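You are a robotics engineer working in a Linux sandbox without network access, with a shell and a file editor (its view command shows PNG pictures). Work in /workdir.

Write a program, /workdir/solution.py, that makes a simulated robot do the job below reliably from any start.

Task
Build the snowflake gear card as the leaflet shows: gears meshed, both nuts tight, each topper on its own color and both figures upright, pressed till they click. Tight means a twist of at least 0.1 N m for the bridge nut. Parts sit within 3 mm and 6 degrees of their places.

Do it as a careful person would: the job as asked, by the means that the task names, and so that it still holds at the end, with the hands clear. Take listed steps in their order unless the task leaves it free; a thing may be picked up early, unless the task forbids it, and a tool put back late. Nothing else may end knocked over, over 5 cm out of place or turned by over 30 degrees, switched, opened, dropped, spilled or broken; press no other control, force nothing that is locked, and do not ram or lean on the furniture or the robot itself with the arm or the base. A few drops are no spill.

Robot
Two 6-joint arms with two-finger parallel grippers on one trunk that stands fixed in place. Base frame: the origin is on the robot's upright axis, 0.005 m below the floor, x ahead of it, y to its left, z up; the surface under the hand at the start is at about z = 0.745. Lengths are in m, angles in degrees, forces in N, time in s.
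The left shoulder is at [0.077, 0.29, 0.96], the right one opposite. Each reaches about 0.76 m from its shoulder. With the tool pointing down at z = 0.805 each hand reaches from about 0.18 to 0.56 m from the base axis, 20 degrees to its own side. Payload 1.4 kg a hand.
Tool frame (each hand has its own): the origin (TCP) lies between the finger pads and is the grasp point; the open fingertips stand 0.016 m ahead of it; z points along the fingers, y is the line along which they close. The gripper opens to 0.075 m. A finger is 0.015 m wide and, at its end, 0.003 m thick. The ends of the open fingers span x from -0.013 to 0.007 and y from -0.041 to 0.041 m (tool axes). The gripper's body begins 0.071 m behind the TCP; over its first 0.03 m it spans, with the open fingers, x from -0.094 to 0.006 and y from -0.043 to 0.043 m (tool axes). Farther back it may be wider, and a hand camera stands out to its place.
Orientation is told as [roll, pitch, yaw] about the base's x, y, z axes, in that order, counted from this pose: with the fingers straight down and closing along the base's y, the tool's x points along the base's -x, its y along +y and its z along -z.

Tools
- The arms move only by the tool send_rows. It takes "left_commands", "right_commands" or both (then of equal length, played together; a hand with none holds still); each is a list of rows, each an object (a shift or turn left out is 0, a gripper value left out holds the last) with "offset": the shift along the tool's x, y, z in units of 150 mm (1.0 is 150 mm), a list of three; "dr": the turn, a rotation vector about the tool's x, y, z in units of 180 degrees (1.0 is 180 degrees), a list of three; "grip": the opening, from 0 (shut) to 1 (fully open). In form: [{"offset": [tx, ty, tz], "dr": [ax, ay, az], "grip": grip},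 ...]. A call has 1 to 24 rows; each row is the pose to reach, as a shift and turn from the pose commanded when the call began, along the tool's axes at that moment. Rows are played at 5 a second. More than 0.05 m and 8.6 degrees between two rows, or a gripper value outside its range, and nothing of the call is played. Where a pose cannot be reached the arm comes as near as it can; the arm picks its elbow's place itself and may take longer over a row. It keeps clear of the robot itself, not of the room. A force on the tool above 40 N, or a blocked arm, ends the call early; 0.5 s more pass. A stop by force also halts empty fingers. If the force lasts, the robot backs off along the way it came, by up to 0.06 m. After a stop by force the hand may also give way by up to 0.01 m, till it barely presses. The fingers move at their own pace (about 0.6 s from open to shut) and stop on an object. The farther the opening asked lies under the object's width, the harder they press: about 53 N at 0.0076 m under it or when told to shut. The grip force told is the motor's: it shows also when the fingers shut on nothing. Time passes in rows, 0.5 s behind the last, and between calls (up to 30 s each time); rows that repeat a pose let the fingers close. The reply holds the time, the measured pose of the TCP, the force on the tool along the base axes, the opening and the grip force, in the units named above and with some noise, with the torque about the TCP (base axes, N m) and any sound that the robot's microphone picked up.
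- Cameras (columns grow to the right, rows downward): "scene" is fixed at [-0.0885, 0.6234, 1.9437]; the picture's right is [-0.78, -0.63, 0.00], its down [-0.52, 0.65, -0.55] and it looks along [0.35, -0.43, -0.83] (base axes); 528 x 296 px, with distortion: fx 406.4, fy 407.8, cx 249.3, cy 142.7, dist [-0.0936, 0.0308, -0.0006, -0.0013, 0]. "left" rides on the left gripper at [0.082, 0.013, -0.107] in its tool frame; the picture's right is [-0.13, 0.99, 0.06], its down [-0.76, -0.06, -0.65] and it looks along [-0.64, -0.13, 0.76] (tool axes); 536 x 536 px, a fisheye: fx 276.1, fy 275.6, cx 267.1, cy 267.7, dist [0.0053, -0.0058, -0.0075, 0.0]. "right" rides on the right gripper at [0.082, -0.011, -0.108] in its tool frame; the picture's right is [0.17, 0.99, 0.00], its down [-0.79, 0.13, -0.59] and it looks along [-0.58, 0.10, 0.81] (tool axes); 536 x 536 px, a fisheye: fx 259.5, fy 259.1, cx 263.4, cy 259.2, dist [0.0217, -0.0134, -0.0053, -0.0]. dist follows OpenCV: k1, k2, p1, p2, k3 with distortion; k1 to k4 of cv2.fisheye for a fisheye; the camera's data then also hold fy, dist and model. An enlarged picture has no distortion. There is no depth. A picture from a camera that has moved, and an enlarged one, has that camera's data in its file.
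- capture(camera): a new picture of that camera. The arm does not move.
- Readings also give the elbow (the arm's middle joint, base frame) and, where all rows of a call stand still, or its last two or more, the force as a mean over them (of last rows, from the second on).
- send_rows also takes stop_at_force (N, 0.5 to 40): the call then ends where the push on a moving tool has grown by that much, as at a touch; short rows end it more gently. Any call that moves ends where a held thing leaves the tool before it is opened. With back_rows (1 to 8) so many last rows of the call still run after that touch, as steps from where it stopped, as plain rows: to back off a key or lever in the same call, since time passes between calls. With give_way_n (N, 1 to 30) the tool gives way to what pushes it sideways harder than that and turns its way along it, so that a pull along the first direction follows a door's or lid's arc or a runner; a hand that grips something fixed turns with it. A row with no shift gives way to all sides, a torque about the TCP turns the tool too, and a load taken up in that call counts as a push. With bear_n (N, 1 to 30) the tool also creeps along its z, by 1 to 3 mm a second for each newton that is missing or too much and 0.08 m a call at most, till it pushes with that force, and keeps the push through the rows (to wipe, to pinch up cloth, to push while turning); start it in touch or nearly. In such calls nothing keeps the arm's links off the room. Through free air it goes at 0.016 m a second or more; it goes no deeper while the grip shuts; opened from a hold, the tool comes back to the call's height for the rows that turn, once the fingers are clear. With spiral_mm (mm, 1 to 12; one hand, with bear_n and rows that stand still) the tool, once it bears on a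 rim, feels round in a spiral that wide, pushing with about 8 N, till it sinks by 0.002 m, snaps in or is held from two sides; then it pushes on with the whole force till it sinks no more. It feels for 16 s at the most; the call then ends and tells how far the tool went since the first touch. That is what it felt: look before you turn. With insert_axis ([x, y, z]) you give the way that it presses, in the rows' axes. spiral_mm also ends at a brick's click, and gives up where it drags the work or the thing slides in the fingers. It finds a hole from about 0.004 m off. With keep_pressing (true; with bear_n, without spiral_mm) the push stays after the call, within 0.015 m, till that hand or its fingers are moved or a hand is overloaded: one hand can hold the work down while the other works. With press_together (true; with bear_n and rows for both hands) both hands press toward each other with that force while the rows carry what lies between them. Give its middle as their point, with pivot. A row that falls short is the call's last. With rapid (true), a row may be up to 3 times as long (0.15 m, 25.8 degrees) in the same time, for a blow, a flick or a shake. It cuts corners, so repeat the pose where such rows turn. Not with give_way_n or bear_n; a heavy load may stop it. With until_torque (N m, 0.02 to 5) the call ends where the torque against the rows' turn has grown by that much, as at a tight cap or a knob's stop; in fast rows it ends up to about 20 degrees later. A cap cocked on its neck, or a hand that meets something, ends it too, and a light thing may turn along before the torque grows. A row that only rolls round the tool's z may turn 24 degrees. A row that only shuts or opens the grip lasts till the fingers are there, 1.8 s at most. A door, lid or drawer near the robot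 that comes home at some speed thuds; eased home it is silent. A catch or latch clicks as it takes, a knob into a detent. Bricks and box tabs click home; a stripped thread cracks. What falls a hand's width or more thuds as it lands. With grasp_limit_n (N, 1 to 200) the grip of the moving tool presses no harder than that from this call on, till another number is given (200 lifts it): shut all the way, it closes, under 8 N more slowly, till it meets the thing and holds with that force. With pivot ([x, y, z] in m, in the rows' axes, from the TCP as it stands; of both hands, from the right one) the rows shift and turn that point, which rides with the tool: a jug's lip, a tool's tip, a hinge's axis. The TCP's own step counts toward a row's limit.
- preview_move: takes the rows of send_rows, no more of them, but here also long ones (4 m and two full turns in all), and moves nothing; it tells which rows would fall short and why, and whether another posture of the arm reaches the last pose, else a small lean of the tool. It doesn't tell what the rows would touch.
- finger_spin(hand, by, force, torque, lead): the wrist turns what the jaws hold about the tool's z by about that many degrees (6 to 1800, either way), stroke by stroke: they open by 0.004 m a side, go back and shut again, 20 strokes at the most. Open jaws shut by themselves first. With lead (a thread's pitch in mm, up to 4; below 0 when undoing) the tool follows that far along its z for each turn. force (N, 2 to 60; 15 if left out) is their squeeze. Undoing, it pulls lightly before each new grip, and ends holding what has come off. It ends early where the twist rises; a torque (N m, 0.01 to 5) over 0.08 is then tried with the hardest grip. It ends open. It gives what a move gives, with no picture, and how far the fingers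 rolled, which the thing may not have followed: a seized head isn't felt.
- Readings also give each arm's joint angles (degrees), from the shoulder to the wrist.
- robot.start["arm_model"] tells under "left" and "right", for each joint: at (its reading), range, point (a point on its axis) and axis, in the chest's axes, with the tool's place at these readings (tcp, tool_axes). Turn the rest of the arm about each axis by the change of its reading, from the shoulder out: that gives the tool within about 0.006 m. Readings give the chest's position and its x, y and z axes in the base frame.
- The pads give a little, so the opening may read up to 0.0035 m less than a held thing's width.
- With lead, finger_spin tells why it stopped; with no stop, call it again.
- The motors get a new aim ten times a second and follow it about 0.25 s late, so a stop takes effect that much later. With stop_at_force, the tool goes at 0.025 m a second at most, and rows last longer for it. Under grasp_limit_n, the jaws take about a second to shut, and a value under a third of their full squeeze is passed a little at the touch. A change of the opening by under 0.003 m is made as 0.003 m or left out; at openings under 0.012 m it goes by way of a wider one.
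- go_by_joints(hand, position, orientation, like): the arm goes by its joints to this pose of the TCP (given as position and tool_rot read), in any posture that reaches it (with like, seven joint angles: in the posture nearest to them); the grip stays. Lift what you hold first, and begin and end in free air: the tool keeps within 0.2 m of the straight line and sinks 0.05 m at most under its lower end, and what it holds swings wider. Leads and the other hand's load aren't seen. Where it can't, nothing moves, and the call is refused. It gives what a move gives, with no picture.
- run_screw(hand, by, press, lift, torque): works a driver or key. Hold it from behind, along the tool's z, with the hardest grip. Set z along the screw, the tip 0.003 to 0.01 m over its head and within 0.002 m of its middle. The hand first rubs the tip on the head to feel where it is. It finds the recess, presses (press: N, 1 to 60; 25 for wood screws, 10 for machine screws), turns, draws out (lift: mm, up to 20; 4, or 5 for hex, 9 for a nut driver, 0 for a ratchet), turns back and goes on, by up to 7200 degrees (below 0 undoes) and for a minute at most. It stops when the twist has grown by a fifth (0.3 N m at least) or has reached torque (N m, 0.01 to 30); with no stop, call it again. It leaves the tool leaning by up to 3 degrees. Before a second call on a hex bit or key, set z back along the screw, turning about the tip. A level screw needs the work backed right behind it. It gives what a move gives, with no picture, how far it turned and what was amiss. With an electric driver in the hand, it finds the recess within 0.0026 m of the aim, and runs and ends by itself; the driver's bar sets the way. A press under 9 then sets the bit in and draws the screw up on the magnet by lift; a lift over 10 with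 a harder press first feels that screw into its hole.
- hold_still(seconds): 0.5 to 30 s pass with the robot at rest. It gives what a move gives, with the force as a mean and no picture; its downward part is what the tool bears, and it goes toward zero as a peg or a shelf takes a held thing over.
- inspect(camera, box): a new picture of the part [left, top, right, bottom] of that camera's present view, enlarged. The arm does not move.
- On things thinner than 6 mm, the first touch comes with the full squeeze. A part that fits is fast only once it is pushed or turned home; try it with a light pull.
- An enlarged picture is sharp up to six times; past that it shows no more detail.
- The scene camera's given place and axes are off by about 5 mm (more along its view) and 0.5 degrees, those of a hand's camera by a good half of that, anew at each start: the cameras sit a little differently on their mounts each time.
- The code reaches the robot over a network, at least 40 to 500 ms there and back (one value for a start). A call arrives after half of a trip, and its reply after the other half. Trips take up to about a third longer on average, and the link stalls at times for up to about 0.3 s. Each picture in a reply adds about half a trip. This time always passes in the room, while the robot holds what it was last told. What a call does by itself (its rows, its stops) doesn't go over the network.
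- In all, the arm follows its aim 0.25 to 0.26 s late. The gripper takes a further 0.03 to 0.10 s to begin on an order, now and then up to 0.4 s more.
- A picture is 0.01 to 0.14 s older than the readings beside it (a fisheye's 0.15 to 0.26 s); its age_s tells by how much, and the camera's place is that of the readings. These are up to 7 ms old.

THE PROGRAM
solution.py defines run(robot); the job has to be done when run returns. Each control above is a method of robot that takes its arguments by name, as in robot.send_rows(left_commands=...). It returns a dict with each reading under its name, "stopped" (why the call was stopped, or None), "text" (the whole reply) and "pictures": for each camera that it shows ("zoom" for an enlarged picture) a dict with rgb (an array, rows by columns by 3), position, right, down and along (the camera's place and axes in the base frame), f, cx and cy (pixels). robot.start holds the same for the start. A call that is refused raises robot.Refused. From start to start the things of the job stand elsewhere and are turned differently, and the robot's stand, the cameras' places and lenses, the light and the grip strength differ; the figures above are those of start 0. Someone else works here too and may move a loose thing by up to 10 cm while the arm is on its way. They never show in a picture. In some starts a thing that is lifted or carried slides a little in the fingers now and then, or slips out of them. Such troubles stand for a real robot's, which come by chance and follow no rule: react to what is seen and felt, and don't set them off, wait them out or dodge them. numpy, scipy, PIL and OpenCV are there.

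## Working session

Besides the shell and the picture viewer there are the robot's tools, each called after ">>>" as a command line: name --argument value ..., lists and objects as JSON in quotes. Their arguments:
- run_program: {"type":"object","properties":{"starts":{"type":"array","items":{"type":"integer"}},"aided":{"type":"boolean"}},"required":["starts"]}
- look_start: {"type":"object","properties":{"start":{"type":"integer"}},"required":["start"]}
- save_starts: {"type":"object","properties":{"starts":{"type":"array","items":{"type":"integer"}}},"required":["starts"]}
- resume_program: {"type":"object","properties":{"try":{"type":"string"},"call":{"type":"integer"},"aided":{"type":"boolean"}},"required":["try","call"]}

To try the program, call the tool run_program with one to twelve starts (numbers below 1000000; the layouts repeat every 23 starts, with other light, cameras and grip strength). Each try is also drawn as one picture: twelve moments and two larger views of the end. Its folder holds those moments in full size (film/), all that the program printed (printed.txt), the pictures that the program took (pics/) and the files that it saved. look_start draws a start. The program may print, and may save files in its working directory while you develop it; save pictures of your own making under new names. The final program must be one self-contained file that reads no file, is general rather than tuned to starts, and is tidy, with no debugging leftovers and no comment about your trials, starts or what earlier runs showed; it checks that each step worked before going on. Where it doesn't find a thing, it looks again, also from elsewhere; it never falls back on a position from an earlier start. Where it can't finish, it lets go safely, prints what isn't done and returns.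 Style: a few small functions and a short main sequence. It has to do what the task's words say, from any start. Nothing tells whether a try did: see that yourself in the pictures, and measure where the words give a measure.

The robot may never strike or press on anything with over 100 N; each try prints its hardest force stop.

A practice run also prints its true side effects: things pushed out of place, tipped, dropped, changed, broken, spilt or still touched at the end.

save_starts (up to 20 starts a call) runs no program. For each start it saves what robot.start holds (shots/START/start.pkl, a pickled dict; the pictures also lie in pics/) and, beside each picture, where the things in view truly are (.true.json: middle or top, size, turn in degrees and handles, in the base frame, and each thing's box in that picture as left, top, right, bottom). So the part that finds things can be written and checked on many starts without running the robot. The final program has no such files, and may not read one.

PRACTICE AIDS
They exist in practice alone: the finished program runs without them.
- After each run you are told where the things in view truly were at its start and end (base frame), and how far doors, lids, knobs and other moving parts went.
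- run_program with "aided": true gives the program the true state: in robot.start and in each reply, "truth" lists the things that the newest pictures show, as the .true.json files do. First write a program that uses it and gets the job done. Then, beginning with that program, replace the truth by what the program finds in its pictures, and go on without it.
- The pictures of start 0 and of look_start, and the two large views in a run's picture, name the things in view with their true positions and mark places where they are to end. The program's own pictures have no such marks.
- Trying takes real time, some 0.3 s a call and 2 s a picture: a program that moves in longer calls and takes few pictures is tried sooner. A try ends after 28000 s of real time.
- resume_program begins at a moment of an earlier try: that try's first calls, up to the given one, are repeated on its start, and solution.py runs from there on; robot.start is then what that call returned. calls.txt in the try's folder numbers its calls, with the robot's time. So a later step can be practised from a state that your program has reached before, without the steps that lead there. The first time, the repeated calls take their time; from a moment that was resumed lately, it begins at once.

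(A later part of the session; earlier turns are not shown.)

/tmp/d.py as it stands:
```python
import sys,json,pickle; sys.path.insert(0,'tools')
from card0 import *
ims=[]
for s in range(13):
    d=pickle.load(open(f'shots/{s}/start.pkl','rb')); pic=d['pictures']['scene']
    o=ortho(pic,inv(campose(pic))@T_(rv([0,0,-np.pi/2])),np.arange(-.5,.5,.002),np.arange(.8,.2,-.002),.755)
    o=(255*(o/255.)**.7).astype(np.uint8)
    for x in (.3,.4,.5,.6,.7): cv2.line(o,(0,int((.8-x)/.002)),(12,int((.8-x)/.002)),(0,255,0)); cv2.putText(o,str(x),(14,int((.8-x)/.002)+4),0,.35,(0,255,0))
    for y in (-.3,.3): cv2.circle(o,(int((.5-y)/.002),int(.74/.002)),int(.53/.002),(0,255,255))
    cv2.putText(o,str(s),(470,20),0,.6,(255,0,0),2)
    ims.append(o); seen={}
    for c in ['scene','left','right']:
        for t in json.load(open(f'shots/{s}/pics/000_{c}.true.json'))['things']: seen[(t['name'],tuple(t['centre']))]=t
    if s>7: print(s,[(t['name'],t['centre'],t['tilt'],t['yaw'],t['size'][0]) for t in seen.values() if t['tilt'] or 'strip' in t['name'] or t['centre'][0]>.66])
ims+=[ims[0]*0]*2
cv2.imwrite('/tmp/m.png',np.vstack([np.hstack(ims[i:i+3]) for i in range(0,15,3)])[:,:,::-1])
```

```bash
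cd /workdir && cat src/g_*.py src/h_*.py
```

```text
# ---------------------------------------------------------------- handling parts

def unseen_turn(kind, pose):
    """The share of a pose's turn after which a part of that kind looks the same."""
    return yaw(pose) - (kind.period and wrap(yaw(pose), kind.period))


def track(bench, arm, part, least=.55, any_lie=False):
    """Corrects a part's pose, and if asked also the way it lies, by a close look. Tells whether it was there."""
    kind, unit, before = part.kind, bench.unit, part.pose
    middle = apply(before, kind.mark * unit)
    shot = arm.look() if kind is STRIP else arm.zoom(middle, kind.radius * unit + 14)
    level = frame(middle, Z * yaw(before)) @ frame(-kind.mark * unit)
    fits = [fit(shot, BETWEEN_FINGERS.get(kind, kind), inv(shot.pose) @ guess, unit, reaches + (8, 5, 3, 2), (4, 4, 3, lean, lean, .1))
            for guess, lean in ((before, .06), (level, .004)) for reaches in ((), (16, 12), (32, 24, 16, 12))]
    fits = [(kind, shot.pose @ seen, share) for seen, share in fits]
    if max(share for *_, share in fits) < kind.bars[1] + .12:
        for lie in ANY_NUT if any_lie and kind in ANY_NUT else [kind]:
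            plane = before @ frame(lie.mark * unit)
            hints = [pose for on in (plane, frame(plane[:3, 3])) for _, _, pose in leads(shot, [lie], on, 50, unit)[:2]]
            hints += [pose @ frame(turn=Z * np.pi) for pose in hints if lie is ON_RIM]
            fits += [(lie, *settle(shot, lie, pose, unit)) for pose in hints if same_place(part, Part(lie, pose), 1.5 * unit)]
    lie, pose, share = max(fits, key=lambda found: found[2] - tilt(found[1]) / 4)
    LOG("  track %.2f %d" % (share, len(fits)), (pose - before)[:3, 3], rotvec(inv(before) @ pose) / DEG, "tilt %.1f" % (tilt(pose) / DEG), *["%s %.2f" % (k.name[-4:], max([0] + [f[2] for f in fits if f[0] is k])) for k in ANY_NUT if any_lie and kind in ANY_NUT and len(fits) > 6])
    SHOW(shot, lie, inv(shot.pose) @ pose)
    if share < least:
        return False
    part.kind, part.pose = lie, pose @ frame(turn=-Z * unseen_turn(lie, inv(before) @ pose))
    if lie is not kind:
        raise Trouble("the nut lies another way up")
    return True


class Load:
    """A part in a hand. `held` is its pose in the hand, `seat` the pose that it is meant for on the card."""

    def __init__(self, bench, arm, part, held, seat):
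        self.bench, self.arm, self.part, self.held, self.seat = bench, arm, part, held, seat
        self.arm.clicked = False

    def hand(self, height=0, turn=0, aside=0j):
        """Where the hand is when the part is that far off its seat."""
        return self.bench.card @ frame((aside.real, aside.imag, height)) @ self.seat @ frame(turn=Z * turn) @ inv(self.held)

    def offset(self):
        """How far the part is off its seat: height, turn, aside."""
        pose = inv(self.bench.card) @ self.arm.pose @ self.held
        x, y, z = (pose - self.seat)[:3, 3]
        return z, yaw(inv(self.seat) @ pose), x + 1j * y

    def move(self, steps, **options):
        """Moves the part through offsets from its seat."""
        self.arm.follow([self.arm.solve(self.hand(*step)) for step in steps], **options)
        LOG("   at", np.array([self.offset()[2].real, self.offset()[2].imag, self.offset()[0]]), self.arm.twist)

    def look(self):
        """Sees how the part sits in the hand."""
        self.part.pose = self.arm.pose @ self.held
        if self.arm.width < 5 or not track(self.bench, self.arm, self.part, .33):
            raise Trouble("the part is not in the hand as it should be")
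        self.held = inv(self.arm.pose) @ self.part.pose
        LOG("  seen", (inv(self.bench.card) @ self.part.pose - self.seat)[:3, 3], rotvec(inv(self.bench.card @ self.seat) @ self.part.pose) / DEG)

    def carry(self, height):
        """Carries the part to that height over its seat, turned the way that suits the arm best."""
        bench, kind = self.bench, self.part.kind
        step = 5 * DEG if kind is TOPPER or not kind.period else kind.period
        seats = self.seat @ np.array([frame(turn=Z * angle) for angle in np.arange(0, 2 * np.pi - .01, step)])
        costs = awkwardness(bench, self.arm, bench.card @ seats @ inv(self.held), self.part)
        LOG("  carry %.1f" % costs.min())
        if costs.min() == np.inf:
            raise Trouble("the part's place is out of reach")
        self.seat = seats[costs.argmin()]
        bench.travel(self.arm, self.hand(height), load=apply(self.held, kind.edges[::4, :3] * (1, 1, 0) * bench.unit))

    def lift(self):
        self.arm.lift(30)
        self.look()

    def let_go(self):
        """Opens the hand. Tells whether the part is then seen between the fingers."""
        self.part.pose, self.bench.load = self.arm.pose @ self.held, None
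        self.arm.grip(self.arm.width + 2 * PLAY + 2)
        return track(self.bench, self.arm, self.part)


def on_pin(bench, part, goal):
    """Whether a part is well down on the pin at its goal."""
    x, y, z = (part.pose - goal)[:3, 3]
    return np.hypot(x, y) < 6 and z < part.kind.slide.mean() * bench.unit


def approach(bench, arm, part, turn):
    """Brings a camera close to a part. The turn counts from the arm's direction, or from facing a nut on its rim."""
    place, lean = part.pose[:3, 3], 10 * DEG + abs(turn) / 4
    if part.kind is ON_RIM:
        turn += .7 * wrap(yaw(part.pose) + np.arctan2(*(place - arm.shoulder)[:2]), np.pi)
    bench.overlook(arm, place, 210 - 15 * (bench.mishaps % 3), turn, lean, 15 * DEG)
    if Part(CARD, bench.card).gap(place, bench.unit) < 40:
        bench.see_card(arm)


def examine(bench, part):
    """Takes a close look at a loose part. If no side shows it, forgets it and notes what lies around its place."""
    arm = bench.nearest_arm(part.pose[:3, 3])
    for turn in (0, 60, -60):
        with contextlib.suppress(Trouble):
            approach(bench, arm, part, turn * DEG)
        if track(bench, arm, part, any_lie=True):
            return
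    bench.loose.remove(part)
    point = np.r_[apply(part.pose, part.kind.mark * bench.unit)[:2], bench.card[2, 3] + 2]
    bench.overlook(arm, point, 300)
    bench.learn(bench.spot(arm.zoom(point, 120), point, 150))
    raise Trouble("the part is not where it was")


def straddle(bench, arm, part, grip, width):
    """Brings the open fingers down round a part; narrows them where they land on a neighbour."""
    height, snug, bias = (part.kind.height - part.kind.holds[0, 2]) * bench.unit + 9, width + 2 * PLAY, np.zeros(3)
    roomy = snug + 2 * np.clip(bench.clearance(apply(part.pose @ grip, hand_points(arm, snug + 8)), part) - 1, 0, 4)
    bench.travel(arm, raised(part.pose @ grip, height + 14), opening=roomy + 20)
    if not track(bench, arm, part, .5, any_lie=True):
        raise Trouble("the part is not where it was")
    arm.glide(raised(part.pose @ grip, height), opening=roomy)
    for opening in (snug, snug - 2, snug - 3, snug - 3):
        arm.lower(part.pose @ grip, height, bias)
        there = track(bench, arm, part, .4, any_lie=True) or view_blocked(bench, arm, arm.pose, part)
        if not there or norm(rotvec(inv(arm.pose) @ part.pose @ grip)) > 12 * DEG:
            raise Trouble("the part has moved")
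        miss = (arm.pose - part.pose @ grip)[:3, 3]
        if norm(miss / (2.5, 2.5, 3.2 if part.kind is STRIP else 1.5)) < 1:
            return
        if miss[2] > 1.2:
            arm.grip(opening)
        bias, height = bias - .6 * np.clip(miss, -3, 3), max(5, miss[2] + 3)


def take(bench, part, goal):
    """Grips a part in a way that suits its goal."""
    cost, arm, grip, width = best_grip(bench, part, goal)
    LOG("PICK", part.kind.name, part.colour, "%.1f" % cost, arm.name, "lean %.0f roll %.0f" % (np.arcsin(-grip[2, 0]) / DEG, grip[2, 1] / DEG), part.pose[:3, 3])
    if cost == np.inf:
        raise Trouble("the part cannot be taken")
    straddle(bench, arm, part, grip, width)
    arm.grip(0)
    LOG("  gripped %.1f of %.1f" % (arm.width, width), (arm.pose - part.pose @ grip)[:3, 3])
    if abs(arm.width + PAD_GIVE - width) > 4:
        raise Trouble("the fingers missed the part")
    held = inv(arm.pose) @ part.pose
    squared = frame(Z * 10, np.cross(Y, held[:3, 2]) * held[1, 2]) @ frame(Z * -10)    # the jaws straighten what they hold
    bench.load = Load(bench, arm, part, squared @ held, inv(bench.card) @ goal)
    return bench.load


def put_down(load):
    """Sets a held part down at a free place."""
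    load.carry(25)
    with contextlib.suppress(Trouble):
        load.look()
    load.arm.lower(load.hand(), 25, -2 * Z)
    load.let_go()
    load.arm.lift(40)


def relay(bench, part, place):
    if place is None:
        raise Trouble("there is no way to move the " + part.kind.name)
    load = take(bench, part, place)
    load.lift()
    put_down(load)


def set_aside(bench, part):
    examine(bench, part)
    relay(bench, part, best_stop(bench, part)[1])


def stand_up(bench, nut):
    """Turns a fallen nut from its face onto its rim, and from its rim upright."""
    for nut.kind in FALLEN[FALLEN.index(nut.kind):]:
        place, goal = tipping_place(bench, nut)
        clear_the_way(bench, nut, inv(bench.card) @ goal)
        relay(bench, nut, goal)
        nut.pose = place
    nut.kind = NUT


def find_fallen_nut(bench, views):
    """Looks closely, from several sides, at the brass patches of a nut's size till one is a nut."""
    seen = []
    for _, place in sorted((patch for view in views for patch in bench.brass(*view)), key=lambda patch: abs(patch[0] - 300)):
        nut = Part(NUT, frame(place - 7 * Z))
        if len(seen) < 6 and not any(same_place(nut, other, bench.unit) for other in seen):
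            seen.append(nut)
            bench.loose.append(nut)
            LOG("SUSPECT", _, place)
            with contextlib.suppress(Trouble):
                examine(bench, nut)
            if nut in bench.loose:
                return


def seek(bench, kind, colour, goal):
    """A loose part of a kind and colour, near a goal. If none is known, looks from other sides and under the strip."""
    def known():
        return [part for part in bench.loose if part.kind is kind and part.doubt(colour) < .15]

    for turn in (50, -50, 0, None):
        for nut in [part for part in bench.loose if part.kind in FALLEN]:
            stand_up(bench, nut)
        if parts := sorted(known(), key=lambda part: part.off_colour(colour) if colour else -part.merit):
            return min(parts[:1 if colour else bench.lacking(kind)], key=lambda part: norm((part.pose - goal)[:3, 3]))
        if turn is None:
            raise Missing(f"the {kind.name} is nowhere to be seen")
        for strip in [part for part in bench.loose if part.kind is STRIP and not turn]:
            set_aside(bench, strip)
        views = survey(bench, turn * DEG)
        if kind is NUT and not known():
            find_fallen_nut(bench, views)


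def clear_the_way(bench, part, seat):
    """Moves what hems a part in, or the part itself, till one grip will take it to its seat."""
    for _ in range(5):
        examine(bench, part)
        if on_pin(bench, part, goal := bench.card @ seat):
            return
        if covers := [other for room, other in neighbours(bench, part, range(2, 25, 2)) if room < -1]:
            set_aside(bench, covers[0])
            continue
        direct = best_grip(bench, part, goal)[0]
        detour, stop = best_stop(bench, part, goal)
        LOG("WAY", part.kind.name, "%.1f %.1f" % (direct, detour))
        close = [other for room, other in neighbours(bench, part, [0]) if room < 30]
        if close and min(direct, detour) > TIGHT_SPOT:
            set_aside(bench, close[0])
        elif detour < direct:
            relay(bench, part, stop)
        else:
            return


def fetch(bench, part, seat):
    """Takes a part and carries it over its pin, unless it is on that already."""
    load = take(bench, part, bench.card @ seat)
    if on_pin(bench, part, bench.card @ seat):
        load.seat = seat @ frame(turn=Z * unseen_turn(part.kind, inv(bench.card @ seat) @ part.pose))
    else:
        load.lift()
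        load.carry(part.kind.slide[0] * bench.unit + 20)
        bench.find_card(load.arm)
        load.look()
    return load


def press_home(load, most):
    """Presses a part harder and harder, by that many newtons at the most, till it clicks. Tells whether it did."""
    for force in range(8, most + 1, 7):
        if load.arm.clicked:
            break
        with contextlib.suppress(Stopped):
            load.arm.press(force)
        LOG("   press", force, load.arm.clicked)
    load.arm.relax()
    return load.arm.clicked


def rub(load, height, middle, heading):
    """Rubs a part about, and turns it to and fro, on what holds it up."""
    kind, share = load.part.kind, np.arange(1, 23) / 22
    twist = kind.period / 2 if kind in GEARS else 1 * DEG if kind.period > np.pi else 3 * DEG
    sweeps = 4 * np.sin(4 * np.pi * share) * np.exp(1j * (np.pi * share + heading))
    load.move(zip(itertools.repeat(height - 5), twist * np.sin(2 * np.pi * share), middle + sweeps))


def slide_on(load):
    """Lowers a part over its pin. Where it is held up, rubs it about, and tries anew a little to the side."""
    tip, foot = load.part.kind.slide * load.bench.unit
    height, bias = min(tip, load.offset()[0]), 0j

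    def down():
        return load.offset()[0] < foot + 1.5

    def home():
        return press_home(load, min(36, 8 + attempt * (7 if down() else 2))) if load.part.kind in SNAPPING else down()

    for attempt in range(12):
        aim, top = .35 * attempt ** .5 * np.exp(2.4j * attempt), max(height, foot + 4) + 6
        load.arm.glide(load.hand(top, 0, aim + bias), 5)
        load.bench.find_card(load.arm)
        load.look()
        caught = down()                                   # the card has come up with the part
        load.move([(top + (foot - 1 - top) * share, 0, aim + bias) for share in np.r_[0, 0, eased(int((top - foot) / 2) + 3)]])
        height, _, aside = load.offset()
        if home() or caught and load.part.kind not in SNAPPING:
            LOG("  ON after", attempt, caught)
            return
        rub(load, height, aim, attempt)
        height, bias = load.offset()[0], .7 * bias + .35 * (aim - aside)
        if home():
            LOG("  ON after", attempt, "rubbed")
            return
    raise Trouble("the part does not go on")


def clear_hands(bench):
    """Opens the hands where they are, lifts them and parks them."""
    for arm in bench.arms:
        with contextlib.suppress(Trouble):
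            arm.relax()
            arm.grip(arm.width + 2 * PLAY + 2)
            arm.lift(40 * (arm.pose[2, 3] < 850))
    for arm in bench.arms:
        with contextlib.suppress(Trouble):
            bench.park(arm)
    bench.load = bench.working = None


def unload(load):
    """Gets rid of a part that is still held: leaves it on its pin if it is there, or else puts it down."""
    bench, part = load.bench, load.part
    part.pose = load.arm.pose @ load.held
    if load.arm.clicked and part.kind in SNAPPING:
        bench.add(part, load.seat)
    elif load.arm.width > 3 and not on_pin(bench, part, bench.card @ load.seat):
        places = free_places(bench, part)
        for place in places[awkwardness(bench, load.arm, places @ inv(load.held), part).argsort()[:9:2]]:
            with contextlib.suppress(Trouble):
                load.seat = inv(bench.card) @ place
                load.arm.lift(30 * (load.offset()[0] < 50))
                return put_down(load)


def recover(bench):
    """After a mishap: empties and clears the hands, and finds the card again."""
    if bench.load:
        unload(bench.load)
    clear_hands(bench)
    for arm in bench.arms:
        with contextlib.suppress(Trouble):
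            bench.travel(arm, overview_pose(arm), opening=75)
            return bench.find_card(arm)


# ---------------------------------------------------------------- tightening a nut

HOLDING_FORCE = 14    # N on the card
SEATING_TWIST = .13   # N m at which a stroke ends
TIGHT_TWIST = .2      # N m beyond the joints' friction


def hold_card(bench, arm, swept):
    pose = holding_pose(bench, arm, swept)
    bench.travel(arm, raised(bench.card @ pose, 40), opening=0)
    bench.find_card(arm)
    arm.lower(bench.card @ pose, 40, -Z)
    arm.press(HOLDING_FORCE)


def nut_height(load):
    """How high the nut between the open fingers stands over its seat."""
    bench, arm = load.bench, load.arm
    bench.find_card(arm)
    pose = bench.card @ bench.built[load.part]
    shot = arm.zoom(apply(pose, Z * 8), 26)
    seen, share = max((fit(shot, NUT, inv(shot.pose) @ pose, bench.unit, reaches + (8, 5, 3, 2), (.3, .3, 2, 1e-3, 1e-3, 1e-4))
                       for reaches in ((), (16, 12), (32, 24, 16, 12))), key=lambda found: found[1])
    height = (inv(bench.card @ load.seat) @ shot.pose @ seen)[2, 3]
    LOG("  nut %.2f" % share, (inv(bench.card @ load.seat) @ shot.pose @ seen)[:3, 3], pose[:2, 3])
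    if share < .4:
        SHOW(shot, NUT, seen)
        raise Trouble("the nut is not on its stud")
    bench.built[load.part] = raised(load.seat, height)
    return height


def pull_tight(load, span, friction):
    """Turns a seated nut on in small steps, as far as the stroke goes. Tells whether the twist was reached."""
    load.arm.partner.press(HOLDING_FORCE)
    height, turn, aside = load.offset()
    turn = wrap(turn + span / 2) - span / 2
    for angle in np.arange(turn, max(-span, turn - 36 * DEG), -3 * DEG):
        load.move([(height, angle, aside)])
        if load.arm.twist - friction > TIGHT_TWIST:
            return True
    return False


def run_down(load, span):
    """Turns a nut stroke by stroke till it is tight."""
    bench, arm, frictions = load.bench, load.arm, [.05]
    home, opening, shares = bench.card @ load.seat, arm.width, np.linspace(0, 1, round(span / HEADINGS[1]) + 1)
    for _ in range(int(12 * 2 * np.pi / span)):
        if not np.any(arm.partner.strain):
            arm.partner.press(HOLDING_FORCE)
        height = nut_height(load)
        homeward = np.clip((inv(bench.card) @ home - load.seat)[:2, 3], -4, 4) @ (1, 1j)
        load.move([(height,)])
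        arm.grip(0)
        options = {"rapid": True} if height > 2 else {"until_torque": SEATING_TWIST}
        try:
            load.move([(height - share, -span * share, homeward * share) for share in shares[1:]], **options)
            frictions.append(arm.twist)
        except Stopped:
            if pull_tight(load, span, np.median(frictions)):
                arm.grip(opening)
                return nut_height(load) < 1.5
        arm.grip(opening)
        turn = wrap(load.offset()[1] + span / 2) - span / 2
        load.move([(height, turn * share) for share in shares[-2::-1]], rapid=True)
    return False


# ---------------------------------------------------------------- the leaflet's steps

def accept(bench, part, seat):
    """Counts a part as fitted if it sits right on its pin; a nut may stand high yet. Tells whether it does."""
    off = inv(bench.card @ seat) @ part.pose
    right = on_pin(bench, part, bench.card @ seat) and tilt(off) < 5 * DEG and (part.kind is NUT or norm(off[:3, 3]) < 3)
    if right:
        bench.add(part, seat @ frame(Z * off[2, 3], Z * yaw(off)))
    return right


def fit_part(bench, kind, spot, height=0, turn=0, colour=None):
    """Fetches a part and puts it on its pin at a spot of the card."""
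    seat = frame(np.array([*spot, height]) * bench.unit, Z * turn)
    if any(part.kind is kind and norm((place - seat)[:2, 3]) < 5 for part, place in bench.built.items()):
        return
    part = seek(bench, kind, colour, bench.card @ seat)
    clear_the_way(bench, part, seat)
    if kind not in SNAPPING and accept(bench, part, seat):
        return
    load = fetch(bench, part, seat)
    slide_on(load)
    if kind in SNAPPING and load.arm.clicked:
        bench.add(part, load.seat)
    seen = load.let_go() and bench.see_card(load.arm)
    LOG("  FREE", seen, (inv(bench.card @ load.seat) @ part.pose)[:3, 3], rotvec(inv(bench.card @ load.seat) @ part.pose) / DEG)
    load.arm.lift(40)
    if not (part in bench.built or seen and accept(bench, part, seat)):
        raise Trouble("the part does not sit right")


def fit_gear(bench, n):
    """Puts gear n on its pin, turned so that its teeth fall into the gaps of the one before."""
    turn = 0
    for part, seat in bench.built.items():
        if n and part.kind is GEARS[n - 1]:
            line = np.arctan2(*np.subtract(PINS[n], PINS[n - 1])[::-1])
            turn = line + np.pi + (np.pi + (line - yaw(seat)) * TEETH[n - 1]) / TEETH[n]
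    fit_part(bench, GEARS[n], PINS[n], turn=turn)


def tighten(bench, side):
    """Screws the nut on one side down, while the other hand holds the card."""
    arm = bench.arms[side]
    nut = next(part for part, seat in bench.built.items() if part.kind is NUT and seat[0, 3] * arm.side < 0)
    grip, span = widest_stroke(bench, arm, nut)
    seat = raised(bench.built[nut], NUT_SEAT * bench.unit - bench.built[nut][2, 3])
    load, opening = Load(bench, arm, nut, inv(grip), seat), NUT.holds[0, 4] * bench.unit + 13
    swept = np.vstack([apply(load.hand(0, turn), hand_points(arm, opening)) for turn in np.linspace(0, -span, 13)])
    hold_card(bench, arm.partner, swept)
    bench.swing(arm, raised(nut.pose @ grip, 30), opening=opening)
    bench.find_card(arm)
    arm.lower(nut.pose @ grip, 30)
    if not run_down(load, span):
        raise Trouble("the nut does not come tight on the strip")
    clear_hands(bench)


def leaflet_steps():
    """Each step's name, its function and that function's arguments."""
    sides = list(enumerate(["left", "right"]))
    return [*[(colour + " gear", fit_gear, n) for n, colour in enumerate(COLOURS)],
            *[(side + " spacer", fit_part, SPACER, STUDS[n]) for n, side in sides],
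            ("bridge strip", fit_part, STRIP, np.mean(STUDS, 0), SPACER.height),
            *[step for n, side in sides for step in ((side + " nut", fit_part, NUT, STUDS[n], NUT_SEAT),
                                                     (f"tightening the {side} nut", tighten, n))],
            *[(COLOURS[n] + " topper", fit_part, TOPPER, PINS[n], TOPPER_SEAT, 0, COLOURS[n]) for n in reversed(range(6))],
            ("gingerbread man", fit_part, MAN, PEGS[0]),
            ("mug", fit_part, MUG, PEGS[1])]


def persist(bench, tries, step, *arguments):
    """Does a step; after a mishap, tidies up and does it again."""
    for bench.mishaps in range(tries):
        try:
            return step(bench, *arguments)
        except MISHAPS:
            LOG("TROUBLE", bench.mishaps, TRACE())
            recover(bench)
            if bench.mishaps == tries - 1:
                raise


def run(robot):
    bench, to_do = Bench(robot), leaflet_steps()
    try:
        persist(bench, 3, calibrate)
        survey(bench)
        while to_do:
            persist(bench, 12, *to_do[0][1:])
            to_do.pop(0)
        print("The card is built.")
    except (*MISHAPS, Missing) as trouble:
        print(f"Stopped: {trouble}. Not done: {', '.join(step[0] for step in to_do)}.")
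    finally:
        clear_hands(bench)
```

```bash
cd /workdir && cat tools/dev.py | head -150; cat tools/lg.sh; cat /tmp/a1.py; ls runs/041_start119 runs/041_start119/show | head -40; grep -n "" runs/041_start119/log.txt | sed -n '1,8p'; grep -n "pink gear" runs/041_start119/log.txt | head -20
```

```text
import sys,pickle,glob,types,cv2,time,traceback,numpy as np
cv2.setNumThreads(1)
np.set_printoptions(suppress=True,linewidth=220,precision=2)
def source(): return ''.join(open(f).read() for f in sorted(glob.glob('/workdir/src/[a-z]_*.py'))).rstrip()+'\n'
def load(path=None):
    if path is None:
        import os; path='/tmp/lib_%d.py'%os.getpid(); open(path,'w').write(source())
    m=types.ModuleType('lib'); sys.modules['lib']=m; m.LOG=m.SHOW=m.TRACK=m.TRACE=lambda *a,**k:None; exec(compile(open(path).read(),path,'exec'),m.__dict__); return m
def pack(r):
    r=dict(r)
    if r.get('pictures'): r['pictures']={k:dict(p,rgb=cv2.imencode('.png',p['rgb'],[cv2.IMWRITE_PNG_COMPRESSION,1])[1].tobytes()) for k,p in r['pictures'].items()}
    return r
def unpack(r):
    r=dict(r)
    if r.get('pictures'): r['pictures']={k:dict(p,rgb=cv2.imdecode(np.frombuffer(p['rgb'],np.uint8),1)) for k,p in r['pictures'].items()}
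    return r
class Rec:
    def __init__(s,robot):
        s.robot=robot; s.start=robot.start; s.Refused=robot.Refused; s.f=open('rec.pkl','wb'); s.n=0; s.tag=None; s.t=0; s.t0=time.time()
        pickle.dump(('start',{},pack(robot.start),None),s.f); s.out=open('log.txt','w')
    def log(s,*a): print('%d|%.0f'%(s.n,s.t),*a,file=s.out,flush=True)
    def __getattr__(s,name):
        def call(**kw):
            s.n+=1
            if time.time()-s.t0>10000: s.log('TIME CAP'); raise SystemExit
            try: r=getattr(s.robot,name)(**kw)
            except s.Refused as e:
                pickle.dump((name,kw,{'refused':str(e)},s.tag),s.f); s.log('REFUSED',name,e); raise
            s.t=r.get('time_s',s.t)
            pickle.dump((name,kw,pack(r),s.tag),s.f); s.f.flush()
            if name not in('preview_move','capture','inspect'):
                for l in r['text'].split('\n'):
                    if not l.startswith(('left_','right_','time_s','chest','left joints allow','right joints allow')): s.log('TEXT',l)
            return r
        return call
def records(run):
    f=open(f'/workdir/runs/{run}/rec.pkl','rb')
    while 1:
        try: yield pickle.load(f)
        except (EOFError,pickle.UnpicklingError): return
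class Fake:
    class Refused(Exception): pass
    def __init__(s,start): s.start=unpack(start)
def shots(L,run,want=lambda tag:True):
    """yield (n, tag, arm, shot or None, reply)"""
    it=records(run); robot=Fake(next(it)[2]); arms={h:L.Arm(robot,h) for h in('left','right')}
    for n,(name,kw,r,tag) in enumerate(it,1):
        h=kw.get('camera') or kw.get('hand') or ('left' if 'left_commands' in kw else 'right')
        if h not in arms: continue
        a=arms[h]
        if h+'_position' in r: a.read(r)
        if r.get('pictures') and want(tag): yield n,tag,a,a.shot(list(unpack(r)['pictures'].values())[0]),r
def draw(L,shot,shape,pose,unit,img=None,s=2,col=(0,255,0),mask=True):
    if img is None: img=cv2.resize(shot.rgb,None,fx=s,fy=s,interpolation=cv2.INTER_CUBIC)
    S=shape.seen_from(np.linalg.inv(pose)[:3,3]/unit); px=shot.project(L.apply(pose,S[:,:3]*unit))
    for p in px[shot.shows(L.apply(pose,S[:,:3]*unit))|(not mask)]: cv2.circle(img,tuple(int(v) for v in np.clip((p+.5)*s-.5,-1e4,1e4)*8),6,col,-1,cv2.LINE_AA,3)
    return img
def sheet(ims,cols,path='/tmp/m.png',size=None):
    ims=[np.clip(i,0,255).astype(np.uint8) for i in ims]
    if size: ims=[cv2.resize(i,(size,int(size*i.shape[0]/i.shape[1])),interpolation=cv2.INTER_AREA) for i in ims]
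    h=max(i.shape[0] for i in ims); w=max(i.shape[1] for i in ims); M=np.zeros((h*((len(ims)+cols-1)//cols),w*cols,3),np.uint8)
    for k,i in enumerate(ims): M[k//cols*h:k//cols*h+i.shape[0],k%cols*w:k%cols*w+i.shape[1]]=i if i.ndim==3 else i[...,None]
    cv2.imwrite(path,M[...,::-1])
def text(img,t,y=14,sc=.5):
    img=np.ascontiguousarray(img); cv2.putText(img,str(t),(2,y),0,sc,(0,0,0),3,cv2.LINE_AA); cv2.putText(img,str(t),(2,y),0,sc,(255,255,0),1,cv2.LINE_AA); return img
def calshots(L,run,want):
    cal=pickle.load(open(f'/workdir/runs/{run}/cal.pkl','rb')); out=[]
    for n,tag,a,shot,r in shots(L,run,want):
        setcal(a,cal); out.append((tag,shot,r.get('truth')))
    return cal,out
def setcal(a,cal):
    for k,v in zip(('errors','mount','drift','fade'),cal['arms'][a.name]): setattr(a,k,v)
def getcal(arms): return {a.name:(a.errors,a.mount,a.drift,a.fade) for a in arms}
def truth(st):
    import json; out=[]
    ls=[json.load(open(f)) for f in glob.glob(f'/workdir/shots/{st}/pics/*.true.json')]
    ls+=[r.get('truth') or [] for _,_,r,_ in records(f'014_start{st}')]
    for l in ls:
        if isinstance(l,dict): l=l.get('things') or l.get('truth') or []
        for t in l:
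            if 'centre' in t and not any(o['name']==t['name'] and np.linalg.norm(np.subtract(o['centre'],t['centre']))<.004 for o in out): out.append(t)
    return out
def kindname(n): return next((k for k in('topper','spacer','nut','strip','mug') if k in n),'gingerbread man' if 'ginger' in n else n)
def bench(L,st,robot=None):
    fs=sorted(glob.glob(f'/workdir/runs/0[3-9]*_start{st}/state_*.pkl'),key=lambda f:(-int(f.split('/')[3][:3]),int(f.split('_')[-1][:-4])))
    if fs and st!=12: return undump(L,fs[0])[0]
    run=f'014_start{st}'; cal=pickle.load(open(f'/workdir/runs/{run}/cal.pkl','rb'))
    B=L.Bench(robot or Fake(next(records(run))[2])); B.card=cal['card']; B.unit=cal['unit']
    for a in B.arms: setcal(a,cal)
    B.board,B.leaflet,P=pickle.load(open(f'/workdir/runs/{run}/map.pkl','rb')); K={k.name:k for k in L.KINDS+getattr(L,"FALLEN",[])}
    for n,pose,m,t in P:
        p=L.Part(K[n],pose@L.frame(L.X*2.6*B.unit*(n=='mug'))); p.merit,p.tint=m,t; B.loose.append(p)
    return B
def setup(robot):
    import os
    L=load(); R=Rec(robot); L.LOG=R.log; os.makedirs('show',exist_ok=True); R.st=int(os.getcwd().split('start')[-1].split('_')[0]); R.unit=None
    def SHOW(shot,kind,T):
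        im=draw(L,shot,kind,T,R.B.unit,s=1)[::-1,::-1]; cv2.imwrite('show/%04d.jpg'%R.n,text(im,f'{R.n} {kind.name}',20,.7)[...,::-1])
    L.SHOW=SHOW
    return L,R
def save_state(R,B,extra=None):
    P=lambda p:(p.kind.name,{k:v for k,v in p.__dict__.items() if k!='kind'})
    pickle.dump(dict(st=R.st,n=R.n,card=B.card,loose=[P(p) for p in B.loose],built=[(P(p),s) for p,s in B.built.items()],working=B.arms.index(B.working),extra=extra,
        arms=[{k:getattr(a,k) for k in('q','aim','slack','width')} for a in B.arms]),open('state_%d.pkl'%R.n,'wb')); R.log('STATE',R.n)
def load_state(L,R,path):
    S=pickle.load(open(path,'rb')); B=bench(L,S['st']); R.start=B.robot.start; B.robot=R; R.n=S['n']; K={k.name:k for k in L.KINDS+getattr(L,"FALLEN",[])}
    def P(x): p=L.Part(K[x[0]],None); p.__dict__.update(x[1]); return p
    for a,d in zip(B.arms,S['arms']): a.robot=R; a.__dict__.update(d)
    B.card=S['card']; B.loose=[P(x) for x in S['loose']]; B.built={P(x):s for x,s in S['built']}; B.working=B.arms[S['working']]; R.B=B
    return B,S['extra']
def pics(L,st,run,first=0):
    """calibrated shots of a (resumed) run by call number"""
    B=bench(L,st); arms={a.name:a for a in B.arms}; out={}; it=records(run); next(it)
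    for n,(name,kw,r,tag) in enumerate(it,first+1):
        h=kw.get('camera') or kw.get('hand') or ('left' if 'left_commands' in kw else 'right')
        if h not in arms: continue
        if h+'_position' in r: arms[h].read(r)
        if r.get('pictures'): out[n]=arms[h].shot(list(unpack(r)['pictures'].values())[0]); out[n].truth=r.get('truth')
    return B,out

# ---- full runs
def dump(R,B,step):
    P=lambda p:(p.kind.name,{k:v for k,v in p.__dict__.items() if k!='kind'})
    pickle.dump(dict(st=R.st,n=R.n,step=step,start=pack(B.robot.start),bench={k:v for k,v in B.__dict__.items() if k not in('robot','arms','working','loose','built','load')},loose=[P(p) for p in B.loose],built=[(P(p),s) for p,s in B.built.items()],
        working=B.working and B.working.name,arms=[{k:v for k,v in a.__dict__.items() if k not in('robot','partner')} for a in B.arms]),open('state_%d.pkl'%R.n,'wb'))
def undump(L,path,R=None):
    S=pickle.load(open(path,'rb')); F=Fake(S['start']); B=L.Bench(F); K={k.name:k for k in L.KINDS+getattr(L,"FALLEN",[])}
    if R: R.start=F.start; R.n=S['n']; R.B=B; B.robot=R
    def P(x): p=L.Part(K[x[0]],None); p.__dict__.update(x[1]); return p
    for a,d in zip(B.arms,S['arms']): a.robot=B.robot; a.__dict__.update(d)
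    B.__dict__.update(S['bench']); B.loose=[P(x) for x in S['loose']]; B.built={P(x):s for x,s in S['built']}; B.working=next((a for a in B.arms if a.name==S['working']),None)
    return B,S['step']
def full(robot,state=None,upto=None,patch=None):
    L,R=setup(robot); L.TRACE=lambda:' < '.join('%s:%d'%(f.name,f.lineno) for f in traceback.extract_tb(sys.exc_info()[2])[::-1])+' '+str(sys.exc_info()[1])
    open('lib.py','w').write(source()); tf=open('follow.pkl','wb'); cur={}
    def TRACK(arm,path=None,lead=None):
        if path is not None: cur.update(q0=arm.q,aim0=arm.aim,path=np.array(path),lead=lead)
        else: pickle.dump(dict(cur,n=R.n,arm=arm.name,q=arm.q,aim=arm.aim,by=[f.name for f in traceback.extract_stack()[-5:-2]]),tf); tf.flush()
    L.TRACK=TRACK; steps=L.leaflet_steps(); first=0; persist=L.persist
    if state:
        B,first=undump(L,state,R); L.calibrate=lambda b:None; survey=L.survey
        def skip(b): L.survey=survey
        L.survey=skip
    else: R.B=B=L.Bench(R)
    L.Bench=lambda r:B; L.leaflet_steps=lambda:steps[first:upto]; k=[first]
    def P(bench,tries,step,*a):
        if step is not L.calibrate: dump(R,B,k[0]); R.log('=== STEP',k[0],steps[k[0]][0],'cpu %.0f'%time.process_time()); k[0]+=1
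        return persist(bench,tries,step,*a)
    L.persist=P
    if patch: patch(L,R,B)
#!/bin/bash
awk -F'|' -v a=$2 -v b=$3 '$1>=a && $1<=b' /workdir/runs/$1/log.txt | grep -vE "${4:-NOTHING}" | sed -E 's/\|[0-9]+//; s/  */ /g; s/\[ /[/g; s/ \]/]/g; s/ < persist:[0-9]+//; s/:[0-9]+//g; s/; the commanded pose is now the measured one//' | cut -c1-${W:-150}
import sys; sys.path.insert(0,'/workdir/tools')
from dev import *
L=load(); from lib import *
fs=sorted(glob.glob('/workdir/runs/040_start104/state_*'),key=lambda f:int(f.split('_')[-1][:-4]))
B,_=undump(L,fs[0]); print([(p.pose[:3,3],tilt(p.pose)/DEG) for p in B.loose if p.kind is NUT])
B,_=undump(L,fs[10]); p=[p for p in B.loose if p.kind is NUT][0]; print(p.pose,B.board[0][:3,3],B.board[1][0])
L.LEANS=np.arange(-80,-4,5)*DEG; arm=B.arms[1]; poses=p.pose@grips(NUT,B.unit)[0][:,::4]; opening=18.6*B.unit+7
margin=np.minimum(arm.margin(poses),arm.margin(raised(poses,40)))/DEG; P=poses.reshape(-1,4,4)
air=np.minimum(B.elbow_room(arm,P,opening),body_gap(arm,raised(P,30))).reshape(margin.shape); room=B.clearance(apply_each(P,hand_points(arm,opening)),p).reshape(margin.shape); ins=past_plate(P[:,:3,3]-12*X,raised(P@arm.mount,30)[:,:3,3]).reshape(margin.shape)
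np.set_printoptions(precision=0)
for h in(21,22,23,0,1,2,3,4): print(int(yaw(poses[h,6]@frame(turn=Y*np.pi))/DEG),' '.join('%3d/%3d/%2d%s'%(m,a,r,' *'[int(i)]) if m>-10 else '     .     ' for m,a,r,i in list(zip(margin[h],air[h],room[h],ins[h]))[:9]))
runs/041_start119:
calls.txt
film
film.png
follow.pkl
lib.py
log.txt
pics
printed.txt
rec.pkl
show
solution.py
state_107.pkl
state_149.pkl
state_171.pkl
state_192.pkl
state_216.pkl

runs/041_start119/show:
0110.jpg
0112.jpg
0114.jpg
0117.jpg
0120.jpg
0122.jpg
0125.jpg
0128.jpg
0130.jpg
0133.jpg
0135.jpg
0138.jpg
0141.jpg
0144.jpg
0147.jpg
0151.jpg
0153.jpg
0156.jpg
0159.jpg
0163.jpg
0166.jpg
1:56|118 CALIBRATED 1.3236692600595965 [505.56  -1.8  761.77] 24 [0.71 1.24 1.5 ]
2:107|204 SURVEY [] {} ['green', 'yellow', 'pink', 'blue', 'teal', 'red']
3:107|204 === STEP 0 red gear cpu 37
4:110|236   track 0.89 8 [-2.68  0.6  -0.75] [0.77 0.53 0.06] tilt 1.0
5:112|239   track 0.98 6 [-2.3  -0.11 -0.48] [-0.56 -0.48  0.07] tilt 1.9
6:112|239 PICK mug None 0.6 left lean 10 roll 0 [339.65 306.   755.88]
7:114|258   track 0.98 6 [ 0.7  -2.27  0.33] [ 0.23 -0.12 -0.08] tilt 1.6
8:116|262    lower 16 [-0.41 -0.58 -1.19] bias [0. 0. 0.]
109:216|423 === STEP 4 pink gear cpu 63
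111:218|429 WAY pink gear inf inf
112:218|429 PICK pink gear None inf left lean 45 roll 0 [729.44 322.42 744.73]
116:227|447 WAY pink gear inf inf
117:227|447 PICK pink gear None inf left lean 45 roll 0 [739.22 321.32 745.14]
121:236|466 WAY pink gear inf inf
122:236|466 PICK pink gear None inf left lean 45 roll 0 [738.92 322.03 745.38]
126:245|485 WAY pink gear inf inf
127:245|485 PICK pink gear None inf left lean 45 roll 0 [737.31 321.18 746.18]
131:254|504 WAY pink gear inf inf
132:254|504 PICK pink gear None inf left lean 45 roll 0 [735.93 320.86 746.68]
136:263|523 WAY pink gear inf inf
137:263|523 PICK pink gear None inf left lean 45 roll 0 [736.31 320.68 746.82]
141:272|541 WAY pink gear inf inf
142:272|541 PICK pink gear None inf left lean 45 roll 0 [735.24 320.06 747.41]
146:281|560 WAY pink gear inf inf
147:281|560 PICK pink gear None inf left lean 45 roll 0 [734.06 319.91 747.91]
151:290|579 WAY pink gear inf inf
152:290|579 PICK pink gear None inf left lean 45 roll 0 [733.95 319.79 748.17]
156:301|604 WAY pink gear inf inf
```

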